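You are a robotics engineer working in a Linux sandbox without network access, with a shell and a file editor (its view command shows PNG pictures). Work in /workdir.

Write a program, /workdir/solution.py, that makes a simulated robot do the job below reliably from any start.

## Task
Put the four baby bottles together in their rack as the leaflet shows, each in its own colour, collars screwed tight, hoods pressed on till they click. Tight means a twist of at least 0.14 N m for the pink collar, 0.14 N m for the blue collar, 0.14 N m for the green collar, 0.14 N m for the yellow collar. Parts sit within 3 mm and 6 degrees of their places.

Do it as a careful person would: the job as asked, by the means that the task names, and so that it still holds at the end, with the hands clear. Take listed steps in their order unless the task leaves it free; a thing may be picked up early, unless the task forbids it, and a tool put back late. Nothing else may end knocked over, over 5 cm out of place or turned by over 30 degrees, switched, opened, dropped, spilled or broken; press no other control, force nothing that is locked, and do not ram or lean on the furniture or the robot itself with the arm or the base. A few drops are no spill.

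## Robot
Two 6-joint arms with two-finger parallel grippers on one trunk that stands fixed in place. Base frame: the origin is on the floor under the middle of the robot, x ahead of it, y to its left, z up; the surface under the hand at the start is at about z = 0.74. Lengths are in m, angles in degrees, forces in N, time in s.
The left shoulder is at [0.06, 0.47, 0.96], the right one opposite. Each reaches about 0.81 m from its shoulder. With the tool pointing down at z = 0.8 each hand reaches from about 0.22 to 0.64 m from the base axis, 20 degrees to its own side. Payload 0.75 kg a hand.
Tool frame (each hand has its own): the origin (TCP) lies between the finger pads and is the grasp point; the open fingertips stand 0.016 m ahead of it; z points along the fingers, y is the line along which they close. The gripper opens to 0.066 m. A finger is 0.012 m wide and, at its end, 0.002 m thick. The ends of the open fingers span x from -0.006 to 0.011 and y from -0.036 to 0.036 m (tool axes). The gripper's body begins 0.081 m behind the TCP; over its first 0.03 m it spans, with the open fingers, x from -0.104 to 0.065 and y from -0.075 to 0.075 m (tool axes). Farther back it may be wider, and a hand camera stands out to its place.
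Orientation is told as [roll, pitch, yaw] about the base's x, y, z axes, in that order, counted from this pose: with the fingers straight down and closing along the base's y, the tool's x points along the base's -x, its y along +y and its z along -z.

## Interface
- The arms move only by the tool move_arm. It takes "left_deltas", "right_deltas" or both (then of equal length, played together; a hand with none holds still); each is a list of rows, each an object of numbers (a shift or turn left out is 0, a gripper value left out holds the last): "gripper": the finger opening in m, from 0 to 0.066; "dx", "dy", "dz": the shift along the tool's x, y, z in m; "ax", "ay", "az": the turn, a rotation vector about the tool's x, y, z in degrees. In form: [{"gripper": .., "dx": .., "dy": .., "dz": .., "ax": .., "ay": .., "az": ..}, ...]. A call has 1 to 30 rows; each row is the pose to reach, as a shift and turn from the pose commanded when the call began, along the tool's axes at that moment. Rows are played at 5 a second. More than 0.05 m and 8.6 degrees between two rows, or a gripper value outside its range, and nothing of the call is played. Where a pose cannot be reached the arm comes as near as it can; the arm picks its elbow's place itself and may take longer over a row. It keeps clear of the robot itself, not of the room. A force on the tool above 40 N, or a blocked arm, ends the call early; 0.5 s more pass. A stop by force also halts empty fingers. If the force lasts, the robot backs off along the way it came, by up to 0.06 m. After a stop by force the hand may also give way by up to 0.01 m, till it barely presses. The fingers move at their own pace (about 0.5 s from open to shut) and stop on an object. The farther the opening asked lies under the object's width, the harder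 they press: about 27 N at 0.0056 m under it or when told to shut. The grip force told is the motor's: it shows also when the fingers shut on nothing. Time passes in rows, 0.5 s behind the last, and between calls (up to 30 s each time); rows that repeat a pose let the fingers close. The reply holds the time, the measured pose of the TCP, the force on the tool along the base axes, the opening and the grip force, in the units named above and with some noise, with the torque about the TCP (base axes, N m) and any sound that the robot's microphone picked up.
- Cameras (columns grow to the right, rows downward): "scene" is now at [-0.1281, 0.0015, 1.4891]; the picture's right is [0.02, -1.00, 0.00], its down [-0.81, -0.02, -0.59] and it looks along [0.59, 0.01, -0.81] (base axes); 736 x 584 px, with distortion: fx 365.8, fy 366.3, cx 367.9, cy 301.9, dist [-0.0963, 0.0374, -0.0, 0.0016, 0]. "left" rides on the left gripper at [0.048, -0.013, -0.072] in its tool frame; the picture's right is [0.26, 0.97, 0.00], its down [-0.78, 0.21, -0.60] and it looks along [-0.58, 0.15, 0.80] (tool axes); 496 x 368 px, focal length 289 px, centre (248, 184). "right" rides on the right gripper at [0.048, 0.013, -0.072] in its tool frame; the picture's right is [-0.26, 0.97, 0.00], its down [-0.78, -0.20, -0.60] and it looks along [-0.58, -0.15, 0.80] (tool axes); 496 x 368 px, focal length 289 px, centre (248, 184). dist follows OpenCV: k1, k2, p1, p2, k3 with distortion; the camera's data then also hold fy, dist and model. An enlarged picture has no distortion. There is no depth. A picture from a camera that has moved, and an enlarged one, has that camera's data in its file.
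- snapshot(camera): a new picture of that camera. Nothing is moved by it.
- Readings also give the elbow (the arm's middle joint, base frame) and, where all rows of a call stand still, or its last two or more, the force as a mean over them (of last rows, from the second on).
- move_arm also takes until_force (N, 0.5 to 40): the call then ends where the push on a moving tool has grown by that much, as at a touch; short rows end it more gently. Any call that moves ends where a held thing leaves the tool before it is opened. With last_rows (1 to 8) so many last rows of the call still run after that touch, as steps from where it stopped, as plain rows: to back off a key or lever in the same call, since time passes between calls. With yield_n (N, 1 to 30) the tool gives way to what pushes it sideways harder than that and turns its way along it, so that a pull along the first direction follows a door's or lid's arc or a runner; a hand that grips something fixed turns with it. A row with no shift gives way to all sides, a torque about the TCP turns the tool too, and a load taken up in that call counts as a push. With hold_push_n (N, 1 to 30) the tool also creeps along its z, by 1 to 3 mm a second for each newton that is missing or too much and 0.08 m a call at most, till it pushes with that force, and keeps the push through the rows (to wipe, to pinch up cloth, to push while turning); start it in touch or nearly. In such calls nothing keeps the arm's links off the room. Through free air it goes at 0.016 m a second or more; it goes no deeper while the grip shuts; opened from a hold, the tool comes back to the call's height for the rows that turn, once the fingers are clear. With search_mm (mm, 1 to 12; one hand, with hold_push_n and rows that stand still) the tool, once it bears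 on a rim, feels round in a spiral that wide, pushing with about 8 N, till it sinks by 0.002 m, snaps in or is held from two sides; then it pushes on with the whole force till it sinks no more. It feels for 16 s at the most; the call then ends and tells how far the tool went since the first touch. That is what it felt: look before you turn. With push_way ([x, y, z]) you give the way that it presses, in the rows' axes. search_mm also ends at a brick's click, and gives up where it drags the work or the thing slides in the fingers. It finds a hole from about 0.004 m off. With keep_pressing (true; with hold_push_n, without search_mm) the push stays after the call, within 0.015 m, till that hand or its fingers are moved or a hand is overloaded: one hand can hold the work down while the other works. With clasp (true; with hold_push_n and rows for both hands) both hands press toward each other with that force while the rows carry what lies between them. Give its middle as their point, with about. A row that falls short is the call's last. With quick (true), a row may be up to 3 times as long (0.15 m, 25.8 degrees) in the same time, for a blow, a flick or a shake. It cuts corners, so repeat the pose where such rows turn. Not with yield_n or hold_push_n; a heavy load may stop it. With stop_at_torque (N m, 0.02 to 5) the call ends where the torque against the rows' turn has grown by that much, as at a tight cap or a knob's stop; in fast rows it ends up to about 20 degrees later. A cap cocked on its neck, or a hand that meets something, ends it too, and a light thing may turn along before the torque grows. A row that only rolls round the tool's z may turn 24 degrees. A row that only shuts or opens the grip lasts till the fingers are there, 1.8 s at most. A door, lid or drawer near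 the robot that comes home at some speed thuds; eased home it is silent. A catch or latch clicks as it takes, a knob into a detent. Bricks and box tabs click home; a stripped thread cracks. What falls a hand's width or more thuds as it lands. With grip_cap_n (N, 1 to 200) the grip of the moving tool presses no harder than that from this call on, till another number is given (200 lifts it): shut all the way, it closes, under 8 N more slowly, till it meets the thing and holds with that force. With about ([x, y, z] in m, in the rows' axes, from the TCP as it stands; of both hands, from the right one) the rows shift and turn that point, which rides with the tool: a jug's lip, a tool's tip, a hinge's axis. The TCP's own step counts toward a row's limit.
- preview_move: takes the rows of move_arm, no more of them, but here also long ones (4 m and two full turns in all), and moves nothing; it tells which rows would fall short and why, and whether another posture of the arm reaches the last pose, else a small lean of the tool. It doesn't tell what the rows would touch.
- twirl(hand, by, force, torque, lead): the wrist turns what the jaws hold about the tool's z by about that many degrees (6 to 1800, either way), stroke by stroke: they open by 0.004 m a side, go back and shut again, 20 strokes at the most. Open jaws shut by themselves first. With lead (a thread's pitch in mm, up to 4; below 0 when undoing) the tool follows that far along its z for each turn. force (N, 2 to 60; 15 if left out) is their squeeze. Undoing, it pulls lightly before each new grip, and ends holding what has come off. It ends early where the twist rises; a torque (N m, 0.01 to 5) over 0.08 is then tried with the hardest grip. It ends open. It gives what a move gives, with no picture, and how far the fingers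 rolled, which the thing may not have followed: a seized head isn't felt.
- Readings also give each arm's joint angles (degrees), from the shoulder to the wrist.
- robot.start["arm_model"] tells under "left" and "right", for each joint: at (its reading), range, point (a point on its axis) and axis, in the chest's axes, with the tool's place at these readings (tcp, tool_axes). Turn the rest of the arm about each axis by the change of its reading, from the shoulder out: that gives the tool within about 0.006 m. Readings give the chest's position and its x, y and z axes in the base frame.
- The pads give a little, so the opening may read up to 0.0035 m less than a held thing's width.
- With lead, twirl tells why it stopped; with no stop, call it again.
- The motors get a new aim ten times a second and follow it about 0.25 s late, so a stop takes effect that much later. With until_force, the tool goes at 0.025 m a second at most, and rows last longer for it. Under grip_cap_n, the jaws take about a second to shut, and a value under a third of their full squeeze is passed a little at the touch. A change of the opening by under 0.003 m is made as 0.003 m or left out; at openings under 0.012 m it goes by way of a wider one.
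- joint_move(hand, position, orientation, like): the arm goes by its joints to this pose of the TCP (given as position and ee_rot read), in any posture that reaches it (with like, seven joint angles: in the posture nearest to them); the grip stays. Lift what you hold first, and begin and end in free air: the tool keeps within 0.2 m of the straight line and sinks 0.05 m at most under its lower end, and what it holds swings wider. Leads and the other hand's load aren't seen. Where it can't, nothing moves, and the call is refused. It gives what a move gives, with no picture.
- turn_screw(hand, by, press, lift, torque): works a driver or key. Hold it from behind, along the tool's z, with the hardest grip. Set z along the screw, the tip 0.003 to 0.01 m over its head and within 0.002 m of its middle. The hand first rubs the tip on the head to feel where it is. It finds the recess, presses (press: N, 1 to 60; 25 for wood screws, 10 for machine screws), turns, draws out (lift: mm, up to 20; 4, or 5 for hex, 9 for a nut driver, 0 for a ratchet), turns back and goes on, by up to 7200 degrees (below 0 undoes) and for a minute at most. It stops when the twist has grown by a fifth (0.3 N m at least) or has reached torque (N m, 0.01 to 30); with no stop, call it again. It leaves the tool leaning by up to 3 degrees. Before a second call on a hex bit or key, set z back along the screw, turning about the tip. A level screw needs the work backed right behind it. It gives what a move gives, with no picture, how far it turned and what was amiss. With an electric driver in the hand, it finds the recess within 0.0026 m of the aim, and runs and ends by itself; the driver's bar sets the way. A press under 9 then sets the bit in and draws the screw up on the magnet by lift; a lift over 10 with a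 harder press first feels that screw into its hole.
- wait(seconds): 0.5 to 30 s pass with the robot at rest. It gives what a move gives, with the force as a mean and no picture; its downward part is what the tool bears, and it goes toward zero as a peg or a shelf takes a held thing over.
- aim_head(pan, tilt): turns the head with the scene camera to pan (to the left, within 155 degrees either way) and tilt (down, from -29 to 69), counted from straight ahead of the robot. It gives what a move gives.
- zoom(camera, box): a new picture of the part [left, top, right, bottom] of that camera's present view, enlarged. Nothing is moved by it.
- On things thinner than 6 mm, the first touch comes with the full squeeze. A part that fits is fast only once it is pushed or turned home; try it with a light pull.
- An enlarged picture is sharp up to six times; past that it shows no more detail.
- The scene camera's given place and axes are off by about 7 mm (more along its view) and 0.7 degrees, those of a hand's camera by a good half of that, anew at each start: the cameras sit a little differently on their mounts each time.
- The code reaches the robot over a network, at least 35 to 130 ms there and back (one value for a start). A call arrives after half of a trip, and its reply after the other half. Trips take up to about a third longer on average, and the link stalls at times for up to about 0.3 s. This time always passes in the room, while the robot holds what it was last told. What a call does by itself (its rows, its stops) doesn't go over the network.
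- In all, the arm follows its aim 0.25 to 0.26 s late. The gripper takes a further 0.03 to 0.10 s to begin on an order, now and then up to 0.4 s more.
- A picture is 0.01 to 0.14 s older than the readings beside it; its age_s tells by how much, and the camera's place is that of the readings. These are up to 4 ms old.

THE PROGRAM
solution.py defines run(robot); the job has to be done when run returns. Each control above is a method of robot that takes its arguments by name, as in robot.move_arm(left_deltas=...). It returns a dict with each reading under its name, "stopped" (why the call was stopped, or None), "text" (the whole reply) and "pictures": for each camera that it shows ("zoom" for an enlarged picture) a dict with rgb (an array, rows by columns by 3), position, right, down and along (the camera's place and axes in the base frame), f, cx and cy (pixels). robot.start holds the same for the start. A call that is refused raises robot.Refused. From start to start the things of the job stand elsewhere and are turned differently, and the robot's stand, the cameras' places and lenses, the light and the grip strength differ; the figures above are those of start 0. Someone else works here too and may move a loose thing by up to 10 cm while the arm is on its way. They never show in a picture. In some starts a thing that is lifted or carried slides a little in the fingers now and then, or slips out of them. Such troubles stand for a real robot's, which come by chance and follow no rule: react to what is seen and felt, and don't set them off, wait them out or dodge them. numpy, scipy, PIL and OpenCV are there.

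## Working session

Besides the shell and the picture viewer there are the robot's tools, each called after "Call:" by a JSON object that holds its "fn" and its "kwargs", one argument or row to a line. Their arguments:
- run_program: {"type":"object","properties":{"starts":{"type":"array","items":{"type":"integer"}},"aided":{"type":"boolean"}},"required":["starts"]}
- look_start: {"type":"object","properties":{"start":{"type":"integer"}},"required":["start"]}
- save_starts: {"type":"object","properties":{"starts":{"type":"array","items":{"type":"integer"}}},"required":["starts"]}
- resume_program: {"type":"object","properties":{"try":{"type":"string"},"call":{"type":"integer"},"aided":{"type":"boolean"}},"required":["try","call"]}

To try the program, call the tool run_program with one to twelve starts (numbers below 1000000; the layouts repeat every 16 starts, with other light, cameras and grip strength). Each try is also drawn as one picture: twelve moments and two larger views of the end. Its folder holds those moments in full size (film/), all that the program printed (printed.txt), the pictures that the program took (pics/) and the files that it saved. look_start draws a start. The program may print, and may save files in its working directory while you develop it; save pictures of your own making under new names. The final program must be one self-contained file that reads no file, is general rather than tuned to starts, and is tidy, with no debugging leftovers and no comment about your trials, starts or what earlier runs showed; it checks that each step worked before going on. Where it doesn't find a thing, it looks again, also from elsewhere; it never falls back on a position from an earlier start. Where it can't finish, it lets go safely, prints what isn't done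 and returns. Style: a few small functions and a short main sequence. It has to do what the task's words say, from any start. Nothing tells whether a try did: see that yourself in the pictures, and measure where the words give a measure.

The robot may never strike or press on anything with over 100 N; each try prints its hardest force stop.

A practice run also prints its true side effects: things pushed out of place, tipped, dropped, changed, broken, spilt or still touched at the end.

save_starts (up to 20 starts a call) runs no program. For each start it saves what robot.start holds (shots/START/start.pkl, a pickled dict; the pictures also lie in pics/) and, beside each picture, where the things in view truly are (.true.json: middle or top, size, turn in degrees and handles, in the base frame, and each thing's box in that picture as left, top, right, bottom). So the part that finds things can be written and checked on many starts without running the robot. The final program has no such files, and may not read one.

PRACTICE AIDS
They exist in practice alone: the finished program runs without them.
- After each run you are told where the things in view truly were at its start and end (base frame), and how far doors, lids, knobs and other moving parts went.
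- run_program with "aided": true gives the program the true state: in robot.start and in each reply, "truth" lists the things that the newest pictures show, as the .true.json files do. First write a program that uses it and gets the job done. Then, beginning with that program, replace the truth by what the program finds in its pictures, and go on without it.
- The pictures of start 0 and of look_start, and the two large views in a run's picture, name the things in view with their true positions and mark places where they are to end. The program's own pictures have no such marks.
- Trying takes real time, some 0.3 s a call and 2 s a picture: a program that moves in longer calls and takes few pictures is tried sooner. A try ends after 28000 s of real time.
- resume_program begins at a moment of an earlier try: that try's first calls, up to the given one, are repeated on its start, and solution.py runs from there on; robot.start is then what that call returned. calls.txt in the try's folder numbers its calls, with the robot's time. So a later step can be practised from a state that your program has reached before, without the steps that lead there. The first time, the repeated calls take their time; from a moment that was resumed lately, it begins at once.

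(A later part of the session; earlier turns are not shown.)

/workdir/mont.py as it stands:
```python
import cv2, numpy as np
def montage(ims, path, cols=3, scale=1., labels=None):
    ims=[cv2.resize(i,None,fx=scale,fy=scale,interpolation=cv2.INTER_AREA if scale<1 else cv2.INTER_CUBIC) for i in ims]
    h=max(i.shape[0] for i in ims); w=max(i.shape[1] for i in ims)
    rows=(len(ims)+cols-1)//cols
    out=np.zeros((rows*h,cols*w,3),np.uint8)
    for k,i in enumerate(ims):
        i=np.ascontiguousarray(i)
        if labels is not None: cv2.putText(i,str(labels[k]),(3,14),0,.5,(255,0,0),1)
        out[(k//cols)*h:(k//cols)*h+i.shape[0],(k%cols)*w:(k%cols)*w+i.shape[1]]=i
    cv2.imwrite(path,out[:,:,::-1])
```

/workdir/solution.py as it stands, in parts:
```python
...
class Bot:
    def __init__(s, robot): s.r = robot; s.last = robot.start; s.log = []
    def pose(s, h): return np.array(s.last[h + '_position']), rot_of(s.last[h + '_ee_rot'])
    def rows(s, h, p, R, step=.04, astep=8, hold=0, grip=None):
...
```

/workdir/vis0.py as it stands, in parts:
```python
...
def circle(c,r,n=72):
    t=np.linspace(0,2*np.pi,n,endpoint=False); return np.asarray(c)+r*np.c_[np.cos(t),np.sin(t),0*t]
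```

View /workdir/v/a.png

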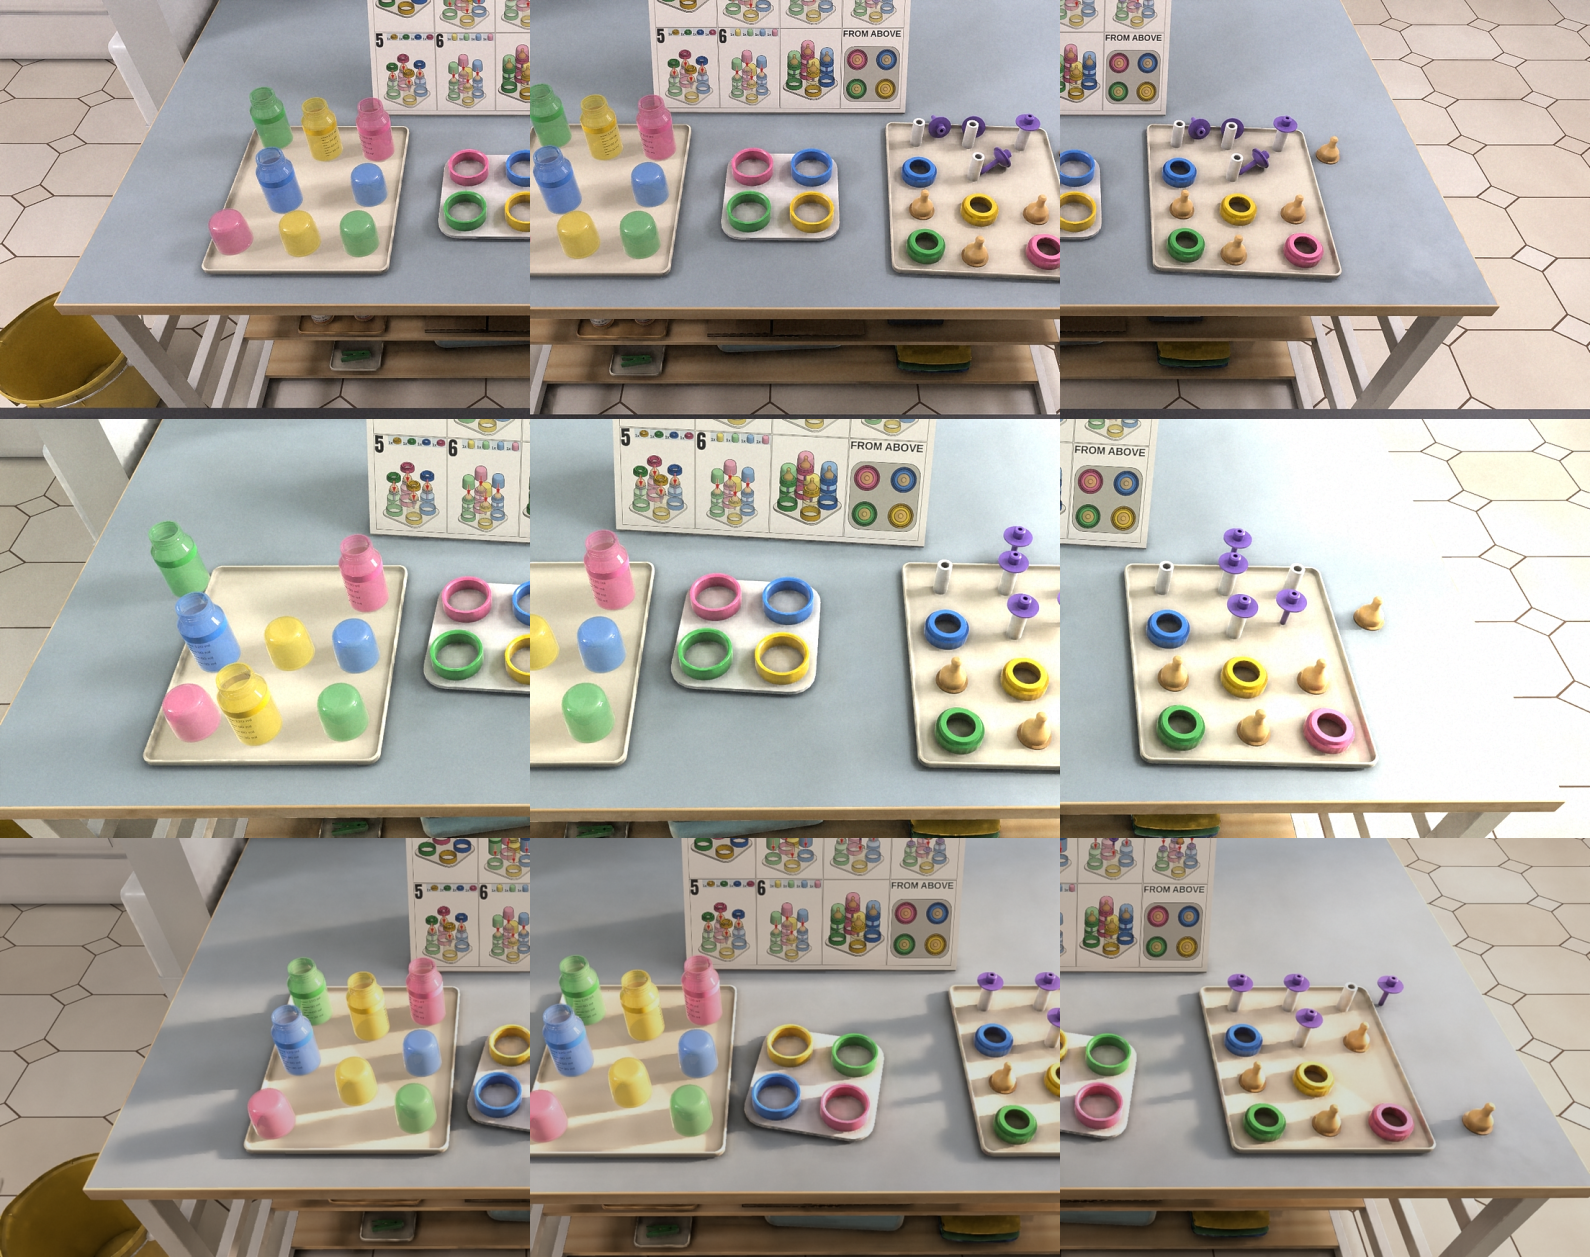

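```bash
cd /workdir
mkdir -p src; cat > src/a_geom.py <<'E'
"""Puts four baby bottles together in their rack: bottles, vent tubes, teats, collars, hoods."""
import cv2
import numpy as np
from scipy.optimize import least_squares
from scipy.spatial.transform import Rotation

TABLE = 0.74
UP = np.array([0., 0., 1.])
DOWNWARD = np.diag([-1., 1., -1.])
COLOURS = ('pink', 'blue', 'green', 'yellow')
HUES = dict(pink=332, blue=215, green=130, yellow=48, vent=265, teat=33)


# ---------------------------------------------------------------- geometry

def turn(vector):
    return Rotation.from_rotvec(vector, degrees=True).as_matrix()


def turn_of(matrix):
    return Rotation.from_matrix(matrix).as_rotvec(degrees=True)


def unit(v):
    return v / np.linalg.norm(v, axis=-1, keepdims=True)


def norm(v):
    return float(np.linalg.norm(v))


def heading(v):
    return float(np.degrees(np.arctan2(v[1], v[0])))


def wrap(angle):
    return (angle + 180) % 360 - 180


def swing(a, b):
    """The shortest turn that takes direction a to direction b."""
    c = np.cross(a, b)
    return turn(c / max(norm(c), 1e-12) * np.degrees(np.arctan2(norm(c), a @ b)))


class Pose:
    def __init__(self, p, R=np.eye(3)):
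        self.p, self.R = np.array(p, float), R

    def __matmul__(self, other):
        return Pose(self.out(other.p), self.R @ other.R)

    def inv(self):
        return Pose(-self.p @ self.R, self.R.T)

    def out(self, points):
        return points @ self.R.T + self.p

    def into(self, points):
        return (points - self.p) @ self.R

    def shifted(self, by):
        return Pose(self.p + by, self.R)

    def turned(self, Q, about):
        return Pose(about + Q @ (self.p - about), Q @ self.R)

    @property
    def axis(self):
        return self.R[:, 2]

    @property
    def lean(self):
        return float(np.degrees(np.arccos(np.clip(self.R[2, 2], -1, 1))))


class Shape:
    """A solid of revolution, given by its profile (r, z) in mm, anticlockwise."""
    CELL = 0.0002

    def __init__(self, profile):
        self.points = p = np.array(profile, float) / 1000
        self.steps = np.roll(p, -1, 0) - p
        self.normals = unit(self.steps[:, ::-1] * [1, -1])
        self.radius, self.height = p.max(0)
        self.middle = UP * self.height / 2
        self.bound = np.hypot(p[:, 0], p[:, 1] - self.height / 2).max()
        cells = p / self.CELL + [-0.5, 1.5]
        self.mask = np.zeros(cells.max(0)[::-1].astype(int) + 4, np.uint8)
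        cv2.fillPoly(self.mask, [np.round(cells * 16).astype(np.int32)], 1, shift=4)

    def inside(self, q):
        i = np.clip((q[..., 2] / self.CELL + 2).astype(int), 0, self.mask.shape[0] - 1)
        j = np.minimum((np.hypot(q[..., 0], q[..., 1]) / self.CELL).astype(int), self.mask.shape[1] - 1)
        return self.mask[i, j] > 0

    def hits(self, eye, points):
        """How far from the eye the rays through the points first meet the solid (inf if never)."""
        rays = unit(points - eye)
        nearest = rays @ (self.middle - eye)
        near = np.linalg.norm(eye + rays * nearest[:, None] - self.middle, axis=1) < self.bound
        t = nearest[near, None] + np.arange(-self.bound, self.bound, 0.0008)
        far = np.full(len(points), np.inf)
        far[near] = np.where(self.inside(eye + rays[near, None] * t[..., None]), t, np.inf).min(1, initial=np.inf)
        return far

    def contour(self, eye, gap):
        """Points where the line of sight grazes the surface, with their outward normals."""
        rho, found = np.hypot(*eye[:2]) + 1e-9, []
        for i, ((r, z), n, step) in enumerate(zip(self.points, self.normals, self.steps)):
            m = self.normals[i - 1]
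            if r > 0 and m[0] * n[1] > m[1] * n[0]:
                a = np.linspace(-np.pi, np.pi, int(2 * np.pi * r / gap) + 2, endpoint=False)
                g, h = (v[0] * (rho * np.cos(a) - r) + v[1] * (eye[2] - z) for v in (m, n))
                k = g * h < 0
                blend = unit(abs(h[k, None]) * m + abs(g[k, None]) * n)
                found.append(np.c_[np.tile([r, z], (k.sum(), 1)), a[k], blend])
            side = n[0] * r - n[1] * (eye[2] - z)
            if abs(side) < abs(n[0]) * rho and r + step[0] / 2 > 0:
                count, a = int(norm(step) / gap) + 1, np.arccos(side / (n[0] * rho))
                line = self.points[i] + np.outer((np.arange(count) + 0.5) / count, step)
                found += [np.c_[line, np.tile([b, *n], (count, 1))] for b in (a, -a)]
        r, z, a, nr, nz = np.vstack(found).T
        c, s = np.cos(a + np.arctan2(eye[1], eye[0])), np.sin(a + np.arctan2(eye[1], eye[0]))
        return np.c_[r * c, r * s, z], np.c_[nr * c, nr * s, nz]


E
cat > src/b_shapes.py <<'E'
SHAPES = dict(
    ring=Shape([(26.6, 0), (31.4, 0), (31.4, 19.5), (27.9, 19.5), (26.6, 17.6)]),
    bottle=Shape([(0, 0), (23, 0), (25.5, 3), (25.5, 70), (24, 76), (18.5, 83), (18.5, 98), (0, 98)]),
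    vent=Shape([(0, 0), (3.5, 0), (3.5, 44), (18.5, 44), (18.5, 46), (6, 46), (6, 56), (0, 56)]),
    teat=Shape([(0, 0), (18.3, 0), (18.3, 2.5), (14.5, 2.5), (14.5, 11), (12, 19), (6, 26), (5, 31), (6, 36), (4, 41), (0, 42)]),
    collar=Shape([(20, 0), (26.3, 0), (26.3, 12), (23, 12), (23, 19), (15, 19), (15, 16), (20, 16)]),
    hood=Shape([(0, 0), (26.3, 0), (25, 35), (22.5, 45), (16, 50), (0, 50)]))


E
cat > src/c_vision.py <<'E'
class Part:
    def __init__(self, kind, colour, pose):
        self.kind, self.colour, self.pose, self.shape = kind, colour, pose, SHAPES[kind]

    def __str__(self):
        return self.kind if self.kind == self.colour else f'{self.colour} {self.kind}'

    def at(self, pose):
        return Part(self.kind, self.colour, pose)

    @property
    def middle(self):
        return self.pose.out(self.shape.middle)

    def hits(self, eye, points):
        return self.shape.hits(self.pose.into(eye), self.pose.into(points))

    def outline(self, eye, others=(), gap=0.002):
        """The stretch of the part's outline that shows against another colour, with its normals."""
        points, normals = self.shape.contour(self.pose.into(eye), gap)
        points, normals = self.pose.out(points), normals @ self.pose.R.T
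        beside, far = points + normals * 0.0006, np.linalg.norm(points - eye, axis=1)
        free = np.isinf(self.hits(eye, beside))
        for other in others:
            if norm(np.cross(unit(self.middle - eye), other.middle - eye)) < 2 * self.shape.bound + other.shape.bound:
                free &= other.hits(eye, beside) > (1e3 if other.colour == self.colour else far)
        return points[free], normals[free]


# ---------------------------------------------------------------- pictures

def likeness(rgb, colour):
    """From 0 to 1: how much each pixel has this part colour."""
    hue, saturation, value = np.moveaxis(cv2.cvtColor(rgb / np.float32(255), cv2.COLOR_RGB2HSV), -1, 0)
    off = abs(wrap(hue - HUES[colour]))
    return np.clip((saturation - 0.2) / 0.2, 0, 1) * np.clip((28 - off) / 12, 0, 1) * np.clip((value - 0.1) / 0.08, 0, 1)


def told_pose(picture):
    u, _, v = np.linalg.svd(np.array([picture['right'], picture['down'], picture['along']]).T)
    return Pose(picture['position'], u @ v)


class View:
    """A picture with the pose of its camera."""

    def __init__(self, picture, pose):
        self.rgb, self.pose = picture['rgb'].astype(np.float32), pose
        self.f, self.centre = picture['f'], np.array([picture['cx'], picture['cy']]) - 0.5
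        self.size, self.maps = np.array(self.rgb.shape[1::-1]), {}

    def pixel(self, points):
        q = self.pose.into(points)
        return q[..., :2] / np.maximum(q[..., 2:], 1e-3) * self.f + self.centre

    def on_level(self, pixels, z):
        rays = np.c_[(pixels - self.centre) / self.f, np.ones(len(pixels))] @ self.pose.R.T
        return self.pose.p + rays * (z - self.pose.p[2]) / np.minimum(rays[:, 2:], -1e-3)

    def shows(self, pixels, margin=3):
        return ((pixels > margin) & (pixels < self.size - margin - 1)).all(-1)

    def scale(self, point):
        """Pixels per metre at this point."""
        return self.f / max(self.pose.into(point)[2], 0.02)

    def like(self, colour):
        if colour not in self.maps:
            self.maps[colour] = likeness(cv2.GaussianBlur(self.rgb, (0, 0), 0.8), colour)
        return self.maps[colour]

    def edges(self, colour, points, normals, reach):
        """Seeks a colour's border across an outline. Gives the outline points with the borders found."""
        pixels = self.pixel(points)
        across = unit(self.pixel(points + normals * 1e-4) - pixels + 1e-9)
        t = np.arange(-reach - 4, reach + 4.1, 0.5)
        lines = pixels[:, None] + across[:, None] * t[:, None]
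        rgb = np.mean([sample(self.rgb, lines + k * across[:, None, ::-1] * [-1, 1]) for k in (-1, 0, 1)], 0)
        like = likeness(rgb, colour)
        contrast = np.linalg.norm(rgb[:, 10:-6] - rgb[:, 6:-10], axis=2)
        drop = (like[:, :-16] + like[:, 3:-13] - like[:, 16:] - like[:, 13:-3]) / 2
        drop *= rgb[:, 16:].max(2) > FINGER_DARK
        rows, last = np.arange(len(points)), contrast.shape[1] - 2
        j = np.clip((drop * contrast).argmax(1), 1, last)
        for _ in range(2):
            j = np.clip(j + np.argmax([contrast[rows, j + k] for k in (-1, 0, 1)], 0) - 1, 1, last)
        a, b, c = (contrast[rows, j + k] for k in (-1, 0, 1))
        offset = t[8:-8][j] + 0.5 * np.clip((a - c) / (2 * (a - 2 * b + c) - 1e-4), -1, 1)
        found = pixels + across * offset[:, None]
        good = (drop[rows, j] > 0.3) & (b > 8) & self.shows(found)
        return points[good], found[good], across[good]


FINGER_DARK = 60


def sample(image, pixels):
    grid = np.clip(pixels, -1e4, 1e4).astype(np.float32)
    return cv2.remap(image, grid[..., 0], grid[..., 1], cv2.INTER_LINEAR, borderMode=cv2.BORDER_REPLICATE)


def match(view, part, shifts, others=()):
    """From 0 to 1, for each shift of the part: its colour lies inside of its outline and not outside."""
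    points, normals = part.outline(view.pose.p, others, gap=0.004)
    if len(points) < 6:
        return np.zeros(len(shifts))
    margin = max(0.002, 2 / view.scale(part.middle))
    inner, outer = (view.pixel(points + side * normals + shifts[:, None]) for side in (-margin, margin))
    like = view.like(part.colour)
    seen = view.shows(inner) & view.shows(outer) & (sample(view.rgb, inner).max(2) > FINGER_DARK)
    gain = ((sample(like, inner) - sample(like, outer)) * seen).sum(1)
    return gain / np.maximum(seen.sum(1), 0.6 * len(points))


def seek(view, part, radius, others=()):
    """The best place for the part on its level within a radius, and how well it matches there."""
    for span, count in ((radius, min(int(radius / 0.002) + 1, 16)), (0.003, 3)):
        steps = np.linspace(-span, span, 2 * count + 1)
        shifts = np.array([(x, y, 0) for x in steps for y in steps])
        scores = match(view, part, shifts, others)
        part = part.at(part.pose.shifted(shifts[scores.argmax()]))
    return part, scores.max()


def fit(views, part, spread, others=(), reaches=(4, 2.5, 1.5, 1.5), prior=None):
    """Fits the part's outline to the pictures. Spread: how far off its pose may be, as x, y, z in mm and
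    leans in degrees. Gives the part, the share of its outline that fits, and the information matrix."""
    prior = prior or part
    weight, x = 1 / np.square(spread, dtype=float), np.zeros(5)
    x[:3], x[3:] = (part.middle - prior.middle) * 1000, (turn_of(part.pose.R @ prior.pose.R.T) @ prior.pose.R)[:2]

    def posed(y):
        return prior.pose.turned(turn(prior.pose.R[:, :2] @ y[3:]), prior.middle).shifted(y[:3] / 1000)

    for reach in reaches:
        found, expected = [], 0
        for view in views:
            points, normals = part.outline(view.pose.p, others, gap=0.0015)
            if len(points):
                mm = view.scale(part.middle) / 1000
                pixels = view.pixel(points + normals * 0.001)
                expected += (view.shows(pixels) & (sample(view.rgb, pixels[None])[0].max(1) > FINGER_DARK)).sum()
                points, pixels, across = view.edges(part.colour, points, normals, max(2, round(reach * mm)))
                found.append((view, part.pose.into(points), pixels, across / max(mm, 1.5) / 0.3))
        if sum(len(f[1]) for f in found) < 12:
            return part, 0., np.diag(weight)

        def misses(y):
            pose = posed(y)
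            return np.concatenate([((v.pixel(pose.out(q)) - e) * n).sum(1) for v, q, e, n in found])

        for _ in range(4):
            r = misses(x)
            J = np.array([misses(x + 0.01 * e) - r for e in np.eye(5)]).T / 0.01
            w = 0.25 / (1 + (r / reach) ** 2)
            information = (J.T * w) @ J + np.diag(weight)
            x = x - np.linalg.solve(information, (J.T * w) @ r + weight * x)
        part = part.at(posed(x))
    return part, min(1., (abs(misses(x)) < 2.5).sum() / max(expected, 30)), information


E
cat > dev.py <<'E'
import glob, pickle, json, sys
def load(*names):
    g={}
    exec('\n'.join(open(f).read() for f in sorted(glob.glob('/workdir/src/*.py')) if not names or f.split('/')[-1][0] in names[0]), g); return g
globals().update({k:v for k,v in load().items() if not k.startswith('__')})
from mont import montage
np.set_printoptions(precision=2,suppress=True,linewidth=170)
def loadpic(path):
    p=json.load(open(path[:-4]+'.json')); p['rgb']=cv2.imread(path)[:,:,::-1].copy(); return p
def draw(view, parts, scale=1, col=(255,0,0), im=None, gap=.002):
    if im is None: im = cv2.resize(view.rgb.astype(np.uint8), None, fx=scale, fy=scale, interpolation=cv2.INTER_CUBIC)
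    for s in parts:
        for u in view.pixel(s.outline(view.pose.p,[o for o in parts if o is not s],gap)[0]):
            if np.abs(u).max() < 1e4: cv2.circle(im, tuple(int(a) for a in np.round(((u + .5) * scale - .5) * 16)), 12, col, -1, cv2.LINE_AA, 4)
    return im
def truth_parts(T):
    out=[]
    for t in T:
        n=t['name'].split(); kind={'tube':'vent'}.get(n[-1],n[-1]); col=n[0] if n[0] in COLOURS else kind
        if kind=='rack':
            R=turn([0,0,t['yaw']+90])
            out+=[Part('ring',c,Pose(np.r_[t['centre'][:2],.769-SHAPES['ring'].height]+R@[a*.045,b*.045,0])) for c,a,b in (('pink',1,1),('blue',1,-1),('green',-1,1),('yellow',-1,-1))]
        elif t['tilt']==0: out.append(Part(kind,col,Pose(np.r_[t['centre'][:2],t['foot_top_z'][0]])))
    return out
E
cat > t4.py <<'E'
from dev import *
T=json.load(open('shots/0/pics/000_scene.true.json'))['things']; ims=[]
for n in ('009','011'):
    p=loadpic(f'runs/002_start0/pics/{n}_zoom.png'); v=View(p,told_pose(p)); out=[]
    for part in truth_parts(T):
        if v.shows(v.pixel(part.middle),20):
            q,s=seek(v,part,.025); q,g,A=fit([v],q,[5,5,.1,.01,.01]); out.append(q); print(q,round(s,2),round(g,2),(q.pose.p-part.pose.p)*1000)
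    ims.append(draw(v,out,1.5)[100:])
montage(ims,'v/a.png',cols=1)
E
python3 t4.py
```

```text
pink bottle 0.54 0.57 [ -3.8  -10.75  -0.04]
blue bottle 0.77 0.57 [  0.18 -10.31  -0.04]
green bottle 0.33 0.36 [ -3.91 -14.98  -0.01]
yellow bottle 0.92 0.56 [ -2.44 -11.89  -0.04]
pink hood 0.44 0.38 [ 5.12 -9.7  -0.01]
vent 0.91 0.66 [-14.42   8.12  -0.01]
teat 0.98 0.93 [-4.35  2.55 -0.01]
vent 0.63 0.43 [-13.58  -0.33  -0.01]
teat 0.98 0.91 [-5.59  0.42 -0.01]
vent 0.85 0.64 [-16.14   2.38  -0.01]
teat 0.97 0.83 [-8.21  4.65 -0.01]
vent 0.65 0.43 [-11.86   2.34  -0.01]
teat 0.9 0.77 [-14.26   6.04  -0.01]
pink collar 0.84 0.5 [-6.82  4.84 -0.01]
blue collar 0.98 0.42 [-8.68 -0.35 -0.02]
```

View /workdir/v/a.png

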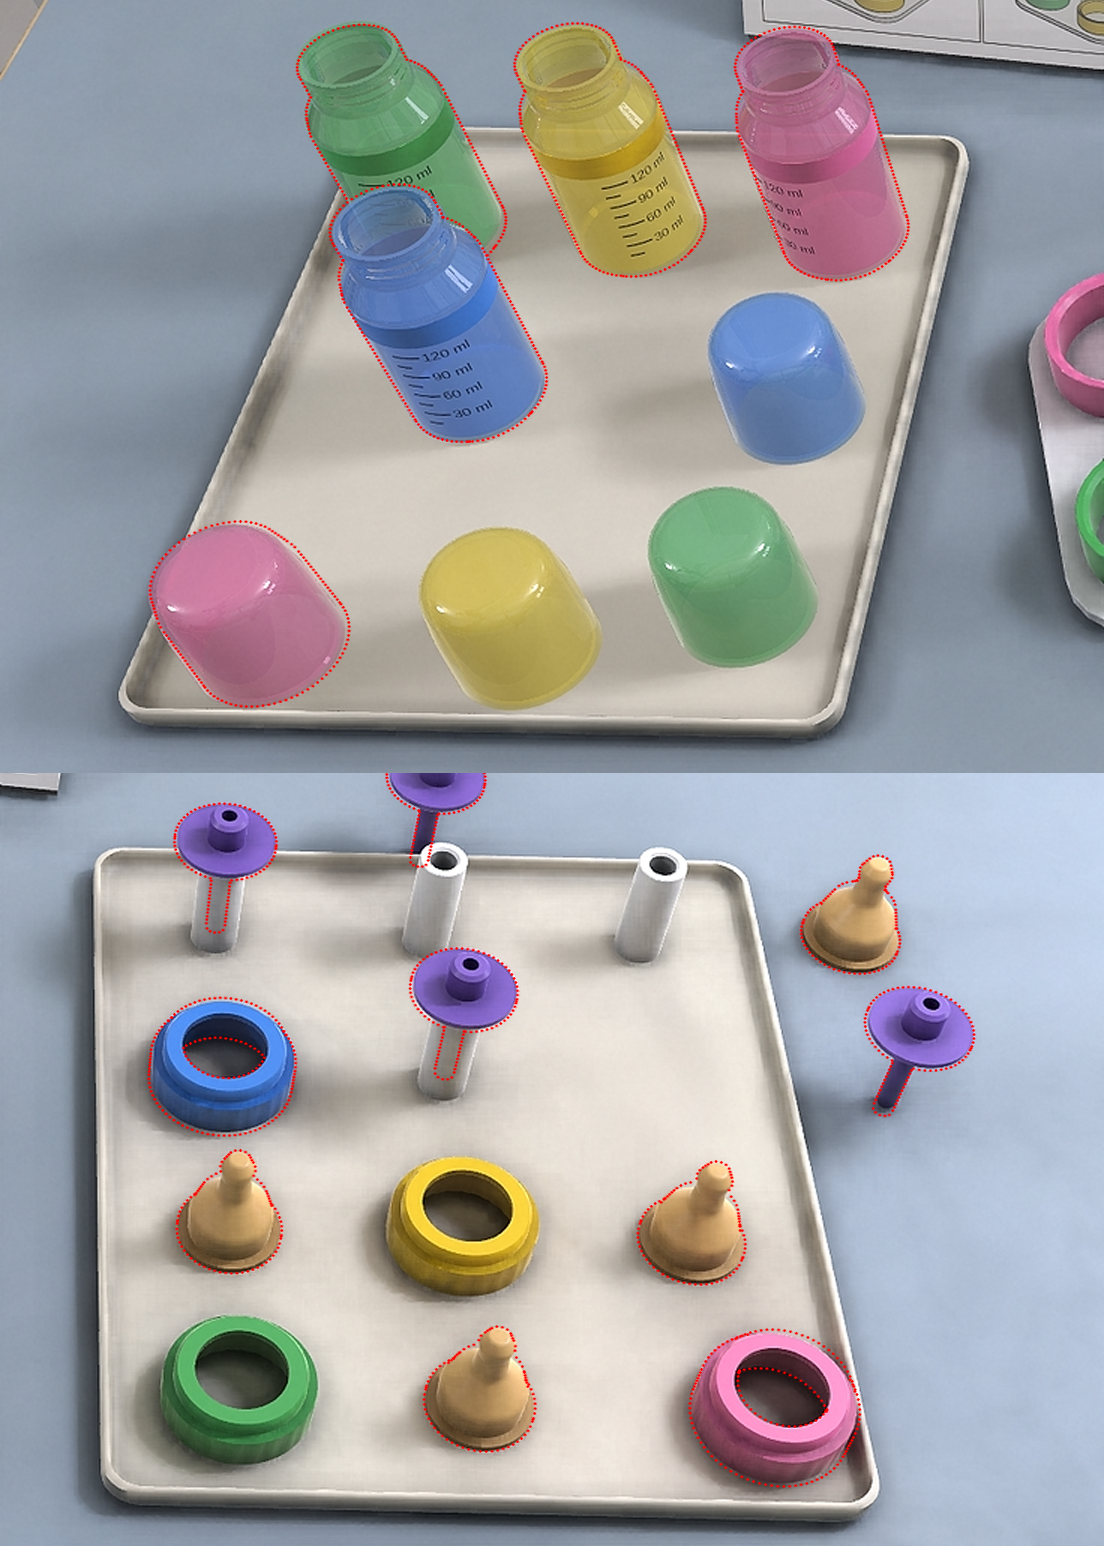

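```bash
cd /workdir; cat > src/d_arm.py <<'E'
# ---------------------------------------------------------------- the arms

class Trouble(Exception):
    """A step did not work."""


JOINTS = [0, 1, 3, 4, 5, 6]
OPEN = 0.066


class Arm:
    """One arm. Poses are those of the real tool: the readings put right by the arm's calibration."""
    SPREAD = np.array([2, 2, 2, 3, 3, 2, 0.05, 0.05, 3, 3, 3, 0.3, 0.3, 0.3])

    def __init__(self, rig, side):
        self.rig, self.side = rig, side
        start = rig.robot.start
        model, chest = start['arm_model'][side], np.array(start['chest position'])
        self.axes, self.pivots = unit(np.array(model['axis'])[JOINTS]), np.array(model['point'])[JOINTS] + chest
        self.zero, self.limits = np.array(model['at'])[JOINTS], np.array(model['range'])[JOINTS]
        self.tool = Pose(model['tcp'] + chest, Rotation.from_matrix(np.array(model['tool_axes']).T).as_matrix())
        self.mount = self.tool.inv() @ told_pose(start['pictures'][side])
        self.shoulder = self.pivots[1]
        self.errors = np.zeros(14)
        self.q, self.aim = self.zero.copy(), self.zero.copy()
        self.held = None

    def chain(self, q):
        """The tool's pose at these joint angles, and its Jacobian (mm and degrees per degree)."""
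        R, t, axes, pivots = np.eye(3), np.zeros(3), [], []
        for axis, pivot, Q in zip(self.axes, self.pivots, turn(self.axes * (q - self.zero)[:, None])):
            axes.append(R @ axis)
            pivots.append(R @ pivot + t)
            R, t = R @ Q, t + R @ (pivot - Q @ pivot)
        pose = Pose(t, R) @ self.tool
        return pose, np.c_[np.radians(np.cross(axes, pose.p - pivots)) * 1000, axes].T

    def real(self, q, errors=None):
        """As chain, with the joints' offsets and their sag."""
        errors = self.errors if errors is None else errors
        bent = q + errors[:6]
        bent[1:3] += errors[6:8] * (self.chain(q)[1][2, 1:3] + [8, 5])
        return self.chain(bent)

    def eye(self, errors=None):
        """The hand camera's pose on the tool."""
        errors = self.errors if errors is None else errors
        return Pose(self.mount.p + errors[8:11] / 1000, turn(errors[11:]) @ self.mount.R)

    def solve(self, goal, q, model=None):
        """Joint angles near q for the goal, and by how many mm or degrees they miss it."""
        for _ in range(25):
            pose, J = (model or self.real)(q)
            miss = np.r_[(goal.p - pose.p) * 1000, turn_of(goal.R @ pose.R.T)]
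            if abs(miss).max() < 0.01:
                break
            step = np.linalg.solve(J.T @ J + 1e-4 * np.eye(6), J.T @ miss)
            q = np.clip(q + step * min(1, 15 / abs(step).max()), *self.limits.T)
        return q, abs(miss).max()

    def angles(self, told, q):
        """Joint angles that fit a told pose of the tool better than the rounded readings q do."""
        pose, J = self.chain(q)
        miss, w = np.r_[(told.p - pose.p) * 1000, turn_of(told.R @ pose.R.T)], np.array([1, 1, 1, 2, 2, 2])
        return q + np.linalg.solve((J.T * w ** 2) @ J + np.eye(6), J.T @ (miss * w ** 2))

    def read(self, reply):
        R = Rotation.from_euler('xyz', reply[self.side + '_ee_rot'], degrees=True).as_matrix() @ DOWNWARD
        self.q = self.angles(Pose(reply[self.side + '_position'], R), np.array(reply[self.side + '_joint angles'])[JOINTS])
        self.width, self.force = reply[self.side + '_grip_width'], np.array(reply[self.side + '_force'])

    @property
    def pose(self):
        return self.real(self.q)[0]

    def facing(self, point, tilt=0., yaw=0., roll=0.):
        """A pose at the point, the fingers leaning away from the shoulder by tilt."""
        R = turn(UP * (heading(point - self.shoulder) + yaw)) @ turn([0, -tilt, 0]) @ turn(UP * roll) @ DOWNWARD
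        return Pose(point, R)

    def play(self, q):
        """How far each joint's aim has to lie off it to move it backward and forward against friction and weight."""
        lever = -self.chain(q)[1][2, 1]
        return (np.array([-0.16, -1.15 - 0.165 * lever, -0.9, -0.15, -0.18, -0.18]),
                np.array([0.19, 0.35 - 0.062 * lever, 0.05, 0.15, 0.2, 0.18]))

    def line(self, goals, step):
        """Joint angles along straight lines through the goals."""
        path = [self.q]
        for goal in goals:
            first = path[-1]
            last, miss = self.solve(goal, first)
            if miss > 2:
                raise Trouble('out of reach')
            start = self.real(first)[0]
            count = int(max(norm(goal.p - start.p) / step, abs(last - first).max() / 7, norm(turn_of(goal.R @ start.R.T)) / 7)) + 1
            for share in np.arange(1, count + 1) / count:
                q = first + share * (last - first)
                path.append(self.solve(Pose(start.p + share * (goal.p - start.p), self.real(q)[0].R), q)[0])
        return np.array(path)

    def follow(self, path, grip=None, rest=0, **options):
        """Plays a path of joint angles, with each aim leading its joint by the joint's play."""
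        aims, reached, way = [], path[0], np.zeros(6)
        for q in path[1:]:
            moves = abs(q - reached) > [0.03, 0.03, 0.04, 0.1, 0.1, 0.3]
            way, reached = np.where(moves, np.sign(q - reached), way), np.where(moves, q, reached)
            back, forth = self.play(q)
            lead = (back + forth) / 2 + way * (forth - back) / 2
            aims.append(reached + lead)
        reply = self.play_aims(aims + aims[-1:] * rest, grip, **options)
        if hasattr(self.rig, 'log'): self.rig.log.append(dict(side=self.side, q0=path[0], goal=reached, way=way, lead=lead, aim=self.aim.copy(), q=self.q.copy(), J=self.chain(self.q)[1], n=len(aims), stopped=reply['stopped']))
        back, forth = self.play(self.q)
        slack = self.aim - self.q
        self.aim += np.clip(slack, back - 0.3, forth + 0.3) - slack
        return reply

    def play_aims(self, aims, grip, **options):
        dense = [self.aim]
        for aim in aims:
            a, b = self.chain(dense[-1])[0], self.chain(aim)[0]
            count = int(max(norm(b.p - a.p) / 0.047, norm(turn_of(b.R @ a.R.T)) / 8.2)) + 1
            dense += list(np.linspace(dense[-1], aim, count + 1)[1:])
        for first in range(1, len(dense), 30):
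            rows, origin = [], self.chain(self.aim)[0].inv()
            for aim in dense[first:first + 30]:
                step = origin @ self.chain(aim)[0]
                rows.append(dict(zip(('dx', 'dy', 'dz', 'ax', 'ay', 'az'), map(float, np.r_[step.p, turn_of(step.R)]))))
            if grip is not None:
                rows = [dict(row, gripper=float(grip)) for row in rows]
            reply = self.rig.call('move_arm', **{self.side + '_deltas': rows}, **options)
            self.aim = self.q.copy() if reply['stopped'] else aim.copy()
            if reply['stopped']:
                break
        return reply

    def move(self, *goals, step=0.035, **options):
        return self.follow(self.line(goals, step), **options)

    def settle(self, goal, within=0.001, tries=5, point=np.zeros(3)):
        """Corrects until a point on the tool is this near to where the goal has it."""
        for _ in range(tries):
            if norm(self.pose.out(point) - goal.out(point)) < within:
                break
            self.move(goal)

    def grip(self, width, **options):
        return self.rig.call('move_arm', **{self.side + '_deltas': [{'gripper': float(width)}]}, **options)

    def look(self, point=None, size=None):
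        """A picture by the hand camera; of this size in m around the point, if one is given."""
        picture = self.rig.picture(self.side, self.pose @ self.eye(), self.rig.robot.start['pictures'][self.side], point, size)
        self.q = self.angles(told_pose(picture) @ self.mount.inv(), self.q)
        view = View(picture, self.pose @ self.eye())
        view.q, view.arm = self.q, self
        return view


class Rig:
    def __init__(self, robot):
        self.robot = robot
        self.left, self.right = self.arms = Arm(self, 'left'), Arm(self, 'right')
        self.head = robot.start['pictures']['scene']
        self.errors = np.zeros(6)
        self.note(robot.start)

    def note(self, reply):
        self.last = reply
        for arm in self.arms:
            arm.read(reply)
        return reply

    def call(self, control, **arguments):
        return self.note(getattr(self.robot, control)(**arguments))

    def eye(self, errors=None):
        errors = self.errors if errors is None else errors
        return told_pose(self.head) @ Pose(errors[:3] / 1000, turn(errors[3:]))

    def picture(self, camera, pose, lens, point, size):
        if point is None:
            return self.robot.snapshot(camera=camera)['pictures'][camera]
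        q, whole = pose.into(point), np.array(lens['rgb'].shape[1::-1])
        flat = q[:2] / q[2]
        flat *= 1 + np.polyval([*lens.get('dist', [0, 0])[1::-1], 0], flat @ flat)
        half = whole / 2 * np.clip(size / q[2] * lens['f'] / whole[1], 1 / 6, 1)
        centre = np.clip(flat * lens['f'] + [lens['cx'], lens['cy']], half, whole - half)
        box = [int(round(v)) for v in (*(centre - half), *(centre + half))]
        return self.robot.zoom(camera=camera, box=box)['pictures']['zoom']

    def look(self, point, size):
        """A picture by the head's camera, of this size in m around the point."""
        view = View(self.picture('scene', self.eye(), self.head, point, size), self.eye())
        view.arm = None
        return view


E
cat > src/e_calib.py <<'E'
# ---------------------------------------------------------------- calibration

RING_PLACES = dict(pink=(1, 1), blue=(1, -1), green=(-1, 1), yellow=(-1, -1))
RING_FOOT = TABLE + 0.0095


def rings_of(rack):
    """The four rings of a rack at (x, y, yaw)."""
    frame = Pose([rack[0], rack[1], RING_FOOT], turn(UP * rack[2]))
    return [Part('ring', c, Pose(frame.out(np.array([*RING_PLACES[c], 0]) * 0.045))) for c in COLOURS]


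def sightings(view, marks, radius):
    """Where the marks' middles lie in the camera's axes: (index, place, weight matrix) for each clear one."""
    found = []
    for index, mark in enumerate(marks):
        if not view.shows(view.pixel(mark.middle), 15):
            continue
        others = [m for m in marks if m is not mark]
        part, score = seek(view, mark, radius, others)
        part, share, information = fit([view], part, [10, 10, 10, 0.01, 0.01], others)
        if score > 0.4 and share > 0.5:
            noise = np.linalg.inv(information[:3, :3]) * 4 + 0.3 ** 2 * np.eye(3)
            weight = np.linalg.cholesky(np.linalg.inv(noise)).T @ view.pose.R
            found.append((index, view.pose.into(part.middle), weight))
    return found


def adjust(rig, rack, loose, seen):
    """Finds the errors of the arms and the head, and the marks' places, that explain all sightings."""
    guess = np.r_[rig.left.errors, rig.right.errors, rig.errors, np.multiply(rack, [1000, 1000, 1]),
                  np.ravel([part.pose.p * 1000 for part in loose])]
    spread = np.r_[Arm.SPREAD, Arm.SPREAD, 5, 5, 8, 0.5, 0.5, 0.5]

    def split(x):
        return x[34:37] / [1000, 1000, 1], [part.at(Pose(p / 1000)) for part, p in zip(loose, x[37:].reshape(-1, 3))]

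    def misses(x):
        rack, loose = split(x)
        middles = [mark.middle for mark in rings_of(rack) + loose]
        out = [x[:34] / spread, (x[39::3] - 1000 * TABLE - 3) / 2, (x[34:] - guess[34:]) / 30]
        for view, found in seen:
            errors = x[:14] if view.arm is rig.left else x[14:28]
            eye = view.arm.real(view.q, errors)[0] @ view.arm.eye(errors) if view.arm else rig.eye(x[28:34])
            out += [weight @ (eye.into(middles[i]) - place) * 1000 for i, place, weight in found]
        return np.concatenate(out)

    result = least_squares(misses, guess, loss='soft_l1', f_scale=1.5, max_nfev=12, diff_step=None)
    x = result.x
    rig.left.errors, rig.right.errors, rig.errors = x[:14], x[14:28], x[28:34]
    for view, _ in seen:
        view.pose = view.arm.real(view.q)[0] @ view.arm.eye() if view.arm else rig.eye()
    rig.misses = result.fun
    return split(x)


E
cat > build.sh <<'E'
#!/bin/bash
# build.sh exp.py : src modules + experiment ; build.sh : final
cat src/[a-y]_*.py ${1:-src/z_main.py} > solution.py; python3 -m py_compile solution.py
E
chmod +x build.sh
cat > exp_common.py <<'E'
import pickle, time
np.set_printoptions(precision=2,suppress=True,linewidth=170)
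def truth_parts(T):
    out=[]
    for t in T:
        n=t['name'].split(); kind={'tube':'vent'}.get(n[-1],n[-1]); col=n[0] if n[0] in COLOURS else kind
        if kind=='rack': rack=[*t['centre'][:2],t['yaw']+90]
        elif t['tilt']==0: out.append(Part(kind,col,Pose(np.r_[t['centre'][:2],t['foot_top_z'][0]])))
    return rack,out
SHOTS=[]
def keep(tag,view):
    SHOTS.append(dict(tag=tag,rgb=view.rgb.astype(np.uint8),f=view.f,cx=view.centre[0]+.5,cy=view.centre[1]+.5,p=view.pose.p,R=view.pose.R,side=view.arm and view.arm.side,q=getattr(view,'q',None),tool=view.arm and (view.arm.pose.p,view.arm.pose.R),width=view.arm and view.arm.width)); return view
def dump(rig): pickle.dump(dict(shots=SHOTS,log=getattr(rig,'log',None),cal=(rig.left.errors,rig.right.errors,rig.errors),head={k:v for k,v in rig.head.items()}),open('data.pkl','wb'))
def park(arm):
    s=np.sign(arm.shoulder[1]); arm.move(arm.facing(np.array([.3,s*.55,1.03])))
E
cat > exp.py <<'E'
def run(robot):
    rig=Rig(robot); rig.log=[]
    try: body(rig)
    finally: dump(rig)
def body(rig):
    robot=rig.robot; L,R=rig.arms
    for a in rig.arms: park(a)
    rig.call('aim_head',pan=0,tilt=48); r=robot.snapshot(camera='scene'); rig.head=r['pictures']['scene']
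    rack,parts=truth_parts(r['truth']); loose=[p for p in parts if p.kind in('teat','collar','hood','bottle')]
    seen=[]
    def see(view,radius):
        nonlocal rack,loose
        t=time.process_time(); f=sightings(view,rings_of(rack)+loose,radius); seen.append((view,f)); t1=time.process_time(); rack,loose=adjust(rig,rack,loose,seen); keep('cal',view)
        print(view.arm and view.arm.side,[i for i,_,_ in f],np.round(np.sqrt(np.mean(rig.misses**2)),2),round(t1-t,1),round(time.process_time()-t1,1))
    for y in (.33,0,-.33): see(rig.look(np.array([.5,y+rack[1]*.7,.77]),.45),.025)
    for arm,kind in ((L,'hood'),(R,'collar')):
        c=np.mean([p.pose.p for p in loose if (p.pose.p[1]>rack[1])==(arm is L)],0); rk=np.array([*rack[:2],0])
        def near(p,d):
            v=p-arm.shoulder; v[2]=0; return arm.shoulder*[1,1,0]+unit(v)*min(norm(v),d)
        for k,(p,z,tilt,roll) in enumerate([(near(rk,.52),.95,0,0),(near(rk,.56),.88,10,0),(near(rk,.54),.9,0,80),(near(rk,.54),.9,0,-80),(near(c,.5),.93,0,-90),(near(c,.42),.93,0,0),(near(c,.5),.93,0,90),(near(c,.42),.92,25,0)]):
            g=arm.facing(p+UP*z,tilt,0,roll); arm.move(g); e=(arm.pose.p-g.p)*1000; print('  err',e)
            see(arm.look(),.04 if k==0 else .012)
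        print(arm.errors)
        park(arm)
    print(rig.errors,rack,[ (str(p),(p.pose.p*1000).round(1)) for p in loose])
    # side views
    by=lambda kind,col,near:min([p for p in parts if p.kind==kind and p.colour==col],key=lambda p:norm(p.pose.p[:2]-near))
    for arm,p,yaw in ((L,by('hood','pink',[0,0]),-40),(L,by('bottle','blue',[0,0]),-10),(R,by('collar','pink',[0,0]),0),(R,by('vent','vent',[.495,-.335]),0),(R,by('teat','teat',[.579,-.336]),0)):
        for tilt,d,z in ((25,.05,.07),(40,.05,.045)):
            g=arm.facing(p.pose.p+UP*z+(UP*.04 if p.kind=='bottle' else 0),tilt,yaw*0); back=unit(g.axis*[1,1,0]); g=g.shifted(-back*d)
            arm.move(arm.pose.shifted(UP*(.95-arm.pose.p[2])),g.shifted(UP*(.95-g.p[2])),g)
            for i in range(4):
                e=(arm.pose.p-g.p)*1000; print('  settle',e,end=''); arm.move(g)
            print()
            keep(p.kind,arm.look(p.middle,p.shape.bound*2.4))
        arm.move(arm.pose.shifted(UP*(.97-arm.pose.p[2])))
E
cat exp_common.py exp.py > e.py; ./build.sh e.py
```

```text
(no output)
```

Call:
{"fn": "run_program", "kwargs": {
  "starts": [0],
  "aided": true
}}

```text
start 0: the program ran to its end; ended at 171 s after 106 calls; force stops 0; side effects: none; picture: runs/007_start0/film.png
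truly, at the start (base frame, m): bottle rack middle [0.469, 0.14, 0.754], turned -74.0 degrees; pink feeding bottle middle [0.567, 0.327, 0.793], turned -119.0 degrees; vent tube middle [0.495, -0.335, 0.768], turned 104.0 degrees; teat middle [0.351, -0.168, 0.765], turned -90.0 degrees; blue feeding bottle middle [0.477, 0.453, 0.793], turned -73.0 degrees; vent tube middle [0.567, -0.084, 0.782], turned -90.0 degrees; teat middle [0.423, -0.085, 0.765], turned -90.0 degrees; green feeding bottle middle [0.565, 0.497, 0.793], turned -69.0 degrees; vent tube middle [0.619, -0.17, 0.768], turned -5.0 degrees; teat middle [0.424, -0.251, 0.765], turned -90.0 degrees; yellow feeding bottle middle [0.566, 0.412, 0.793], turned -44.0 degrees; vent tube middle [0.495, -0.167, 0.782], turned -90.0 degrees; teat middle [0.579, -0.336, 0.761], turned -127.0 degrees; pink collar middle [0.35, -0.267, 0.753], turned -36.0 degrees; pink hood middle [0.354, 0.495, 0.769], turned -179.0 degrees; blue collar middle [0.495, -0.084, 0.753], turned -90.0 degrees
truly, at the end (base frame, m): bottle rack middle [0.469, 0.14, 0.754], turned -74.0 degrees; pink feeding bottle middle [0.567, 0.327, 0.793], turned -119.0 degrees; vent tube middle [0.495, -0.335, 0.768], turned 104.0 degrees; teat middle [0.351, -0.168, 0.765], turned -90.0 degrees; blue feeding bottle middle [0.477, 0.453, 0.793], turned -73.0 degrees; vent tube middle [0.567, -0.084, 0.782], turned -90.0 degrees; teat middle [0.423, -0.085, 0.765], turned -90.0 degrees; green feeding bottle middle [0.565, 0.497, 0.793], turned -69.0 degrees; vent tube middle [0.619, -0.17, 0.768], turned -5.0 degrees; teat middle [0.424, -0.251, 0.765], turned -90.0 degrees; yellow feeding bottle middle [0.566, 0.412, 0.793], turned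 -44.0 degrees; vent tube middle [0.495, -0.167, 0.782], turned -90.0 degrees; teat middle [0.579, -0.336, 0.761], turned -127.0 degrees; pink collar middle [0.35, -0.267, 0.753], turned -36.0 degrees; pink hood middle [0.354, 0.495, 0.769], turned -179.0 degrees; blue collar middle [0.495, -0.084, 0.753], turned -90.0 degrees
 [0, 1, 2, 3, 4, 6, 10, 14] 0.87 0.2 0.9
  err [ 0.68 -1.29  0.22]
left [6, 10] 0.91 0.2 0.7
  err [-0.05  0.32 -0.18]
left [6, 13] 1.0 0.1 0.7
  err [ 0.58 -0.39  1.82]
left [4, 10] 1.04 0.1 1.2
[-0.66 -0.03 -0.52  2.18  0.5  -0.64 -0.   -0.05  1.35  3.28  0.55 -0.19 -0.   -0.01]
  err [ 3.32 -4.01  2.31]
right [0, 1, 2, 3, 4, 6, 7, 10, 14] 1.22 0.4 1.2
  err [1.04 0.13 1.55]
right [0, 1, 2, 3, 4, 6, 8, 10, 14] 1.13 0.3 1.6
  err [3.93 0.82 0.  ]
right [3] 1.13 0.1 1.7
  err [ 1.76 -0.8  -1.3 ]
right [3, 5, 7, 11, 12, 14] 1.16 0.1 2.1
  err [ 2.13  0.   -0.76]
right [9, 11, 12] 1.18 0.1 1.4
  err [ 3.05 -0.58  0.19]
right [9, 11, 14] 1.2 0.1 2.8
  err [2.94 0.4  0.73]
right [2, 3, 5, 7, 14] 1.22 0.2 2.0
  err [1.24 0.3  2.32]
right [3, 7, 11, 14] 1.22 0.1 2.9
[ 0.76  0.3  -0.46 -3.06  0.62 -2.07  0.06  0.01  2.49  4.64  1.88  0.01  0.02 -0.06]
[  1.47  -0.22 -18.69   0.21  -0.05  -0.37] [ 0.47  0.14 16.  ] [('pink bottle', array([568.7, 324.9, 744.1])), ('teat', array([ 350.6, -170.2,  743.6])), ('blue bottle', array([478. , 451.7, 746.4])), ('teat', array([422.7, -86.6, 743.8])), ('green bottle', array([567.1, 495.5, 744.6])), ('teat', array([ 422.9, -252.8,  742.9])), ('yellow bottle', array([567.3, 409.9, 745.3])), ('teat', array([ 578.4, -338.8,  736.8])), ('pink collar', array([ 348.8, -269.2,  742.6])), ('pink hood', array([356. , 493.7, 745.4])), ('blue collar', array([495. , -86.5, 742.6]))]
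  settle [0.63 2.24 1.49]  settle [1.27 1.24 0.88]  settle [ 0.6   0.88 -0.17]  settle [0.17 0.14 1.66]
  settle [2.65 1.34 0.77]  settle [ 2.67  0.72 -0.27]  settle [2.4  0.03 0.74]  settle [2.48 0.26 1.23]
  settle [-1.29 -0.21  0.38]  settle [-0.76  0.93 -1.82]  settle [-0.2   1.67 -0.04]  settle [-0.3   0.9  -0.84]
  settle [-1.28  0.72 -0.68]  settle [ 0.11 -0.52 -1.17]  settle [ 0.58  0.01 -0.52]  settle [-0.07 -1.36  0.59]
  settle [2.44 2.13 1.65]  settle [3.1  0.4  0.56]  settle [ 5.03 -0.95  1.71]  settle [3.03 0.29 1.46]
  settle [0.96 2.26 0.38]  settle [ 2.45  0.1  -0.02]  settle [1.59 0.43 0.48]  settle [1.1  0.93 0.06]
  settle [-0.01 -1.97 -0.71]  settle [0.81 0.83 0.72]  settle [-0.01  0.79  0.34]  settle [-0.76  1.09 -1.08]
  settle [1.27 1.99 1.2 ]  settle [ 1.91 -0.2   0.1 ]  settle [ 1.17 -1.17 -0.17]  settle [1.04 0.05 0.34]
  settle [-0.26  0.18  0.02]  settle [ 0.77  0.31 -0.93]  settle [ 0.91  0.02 -0.02]  settle [-0.01  0.2  -0.23]
  settle [ 2.41 -2.11  1.41]  settle [2.23 1.13 0.68]  settle [1.94 0.56 1.22]  settle [1.02 0.86 1.28]
```

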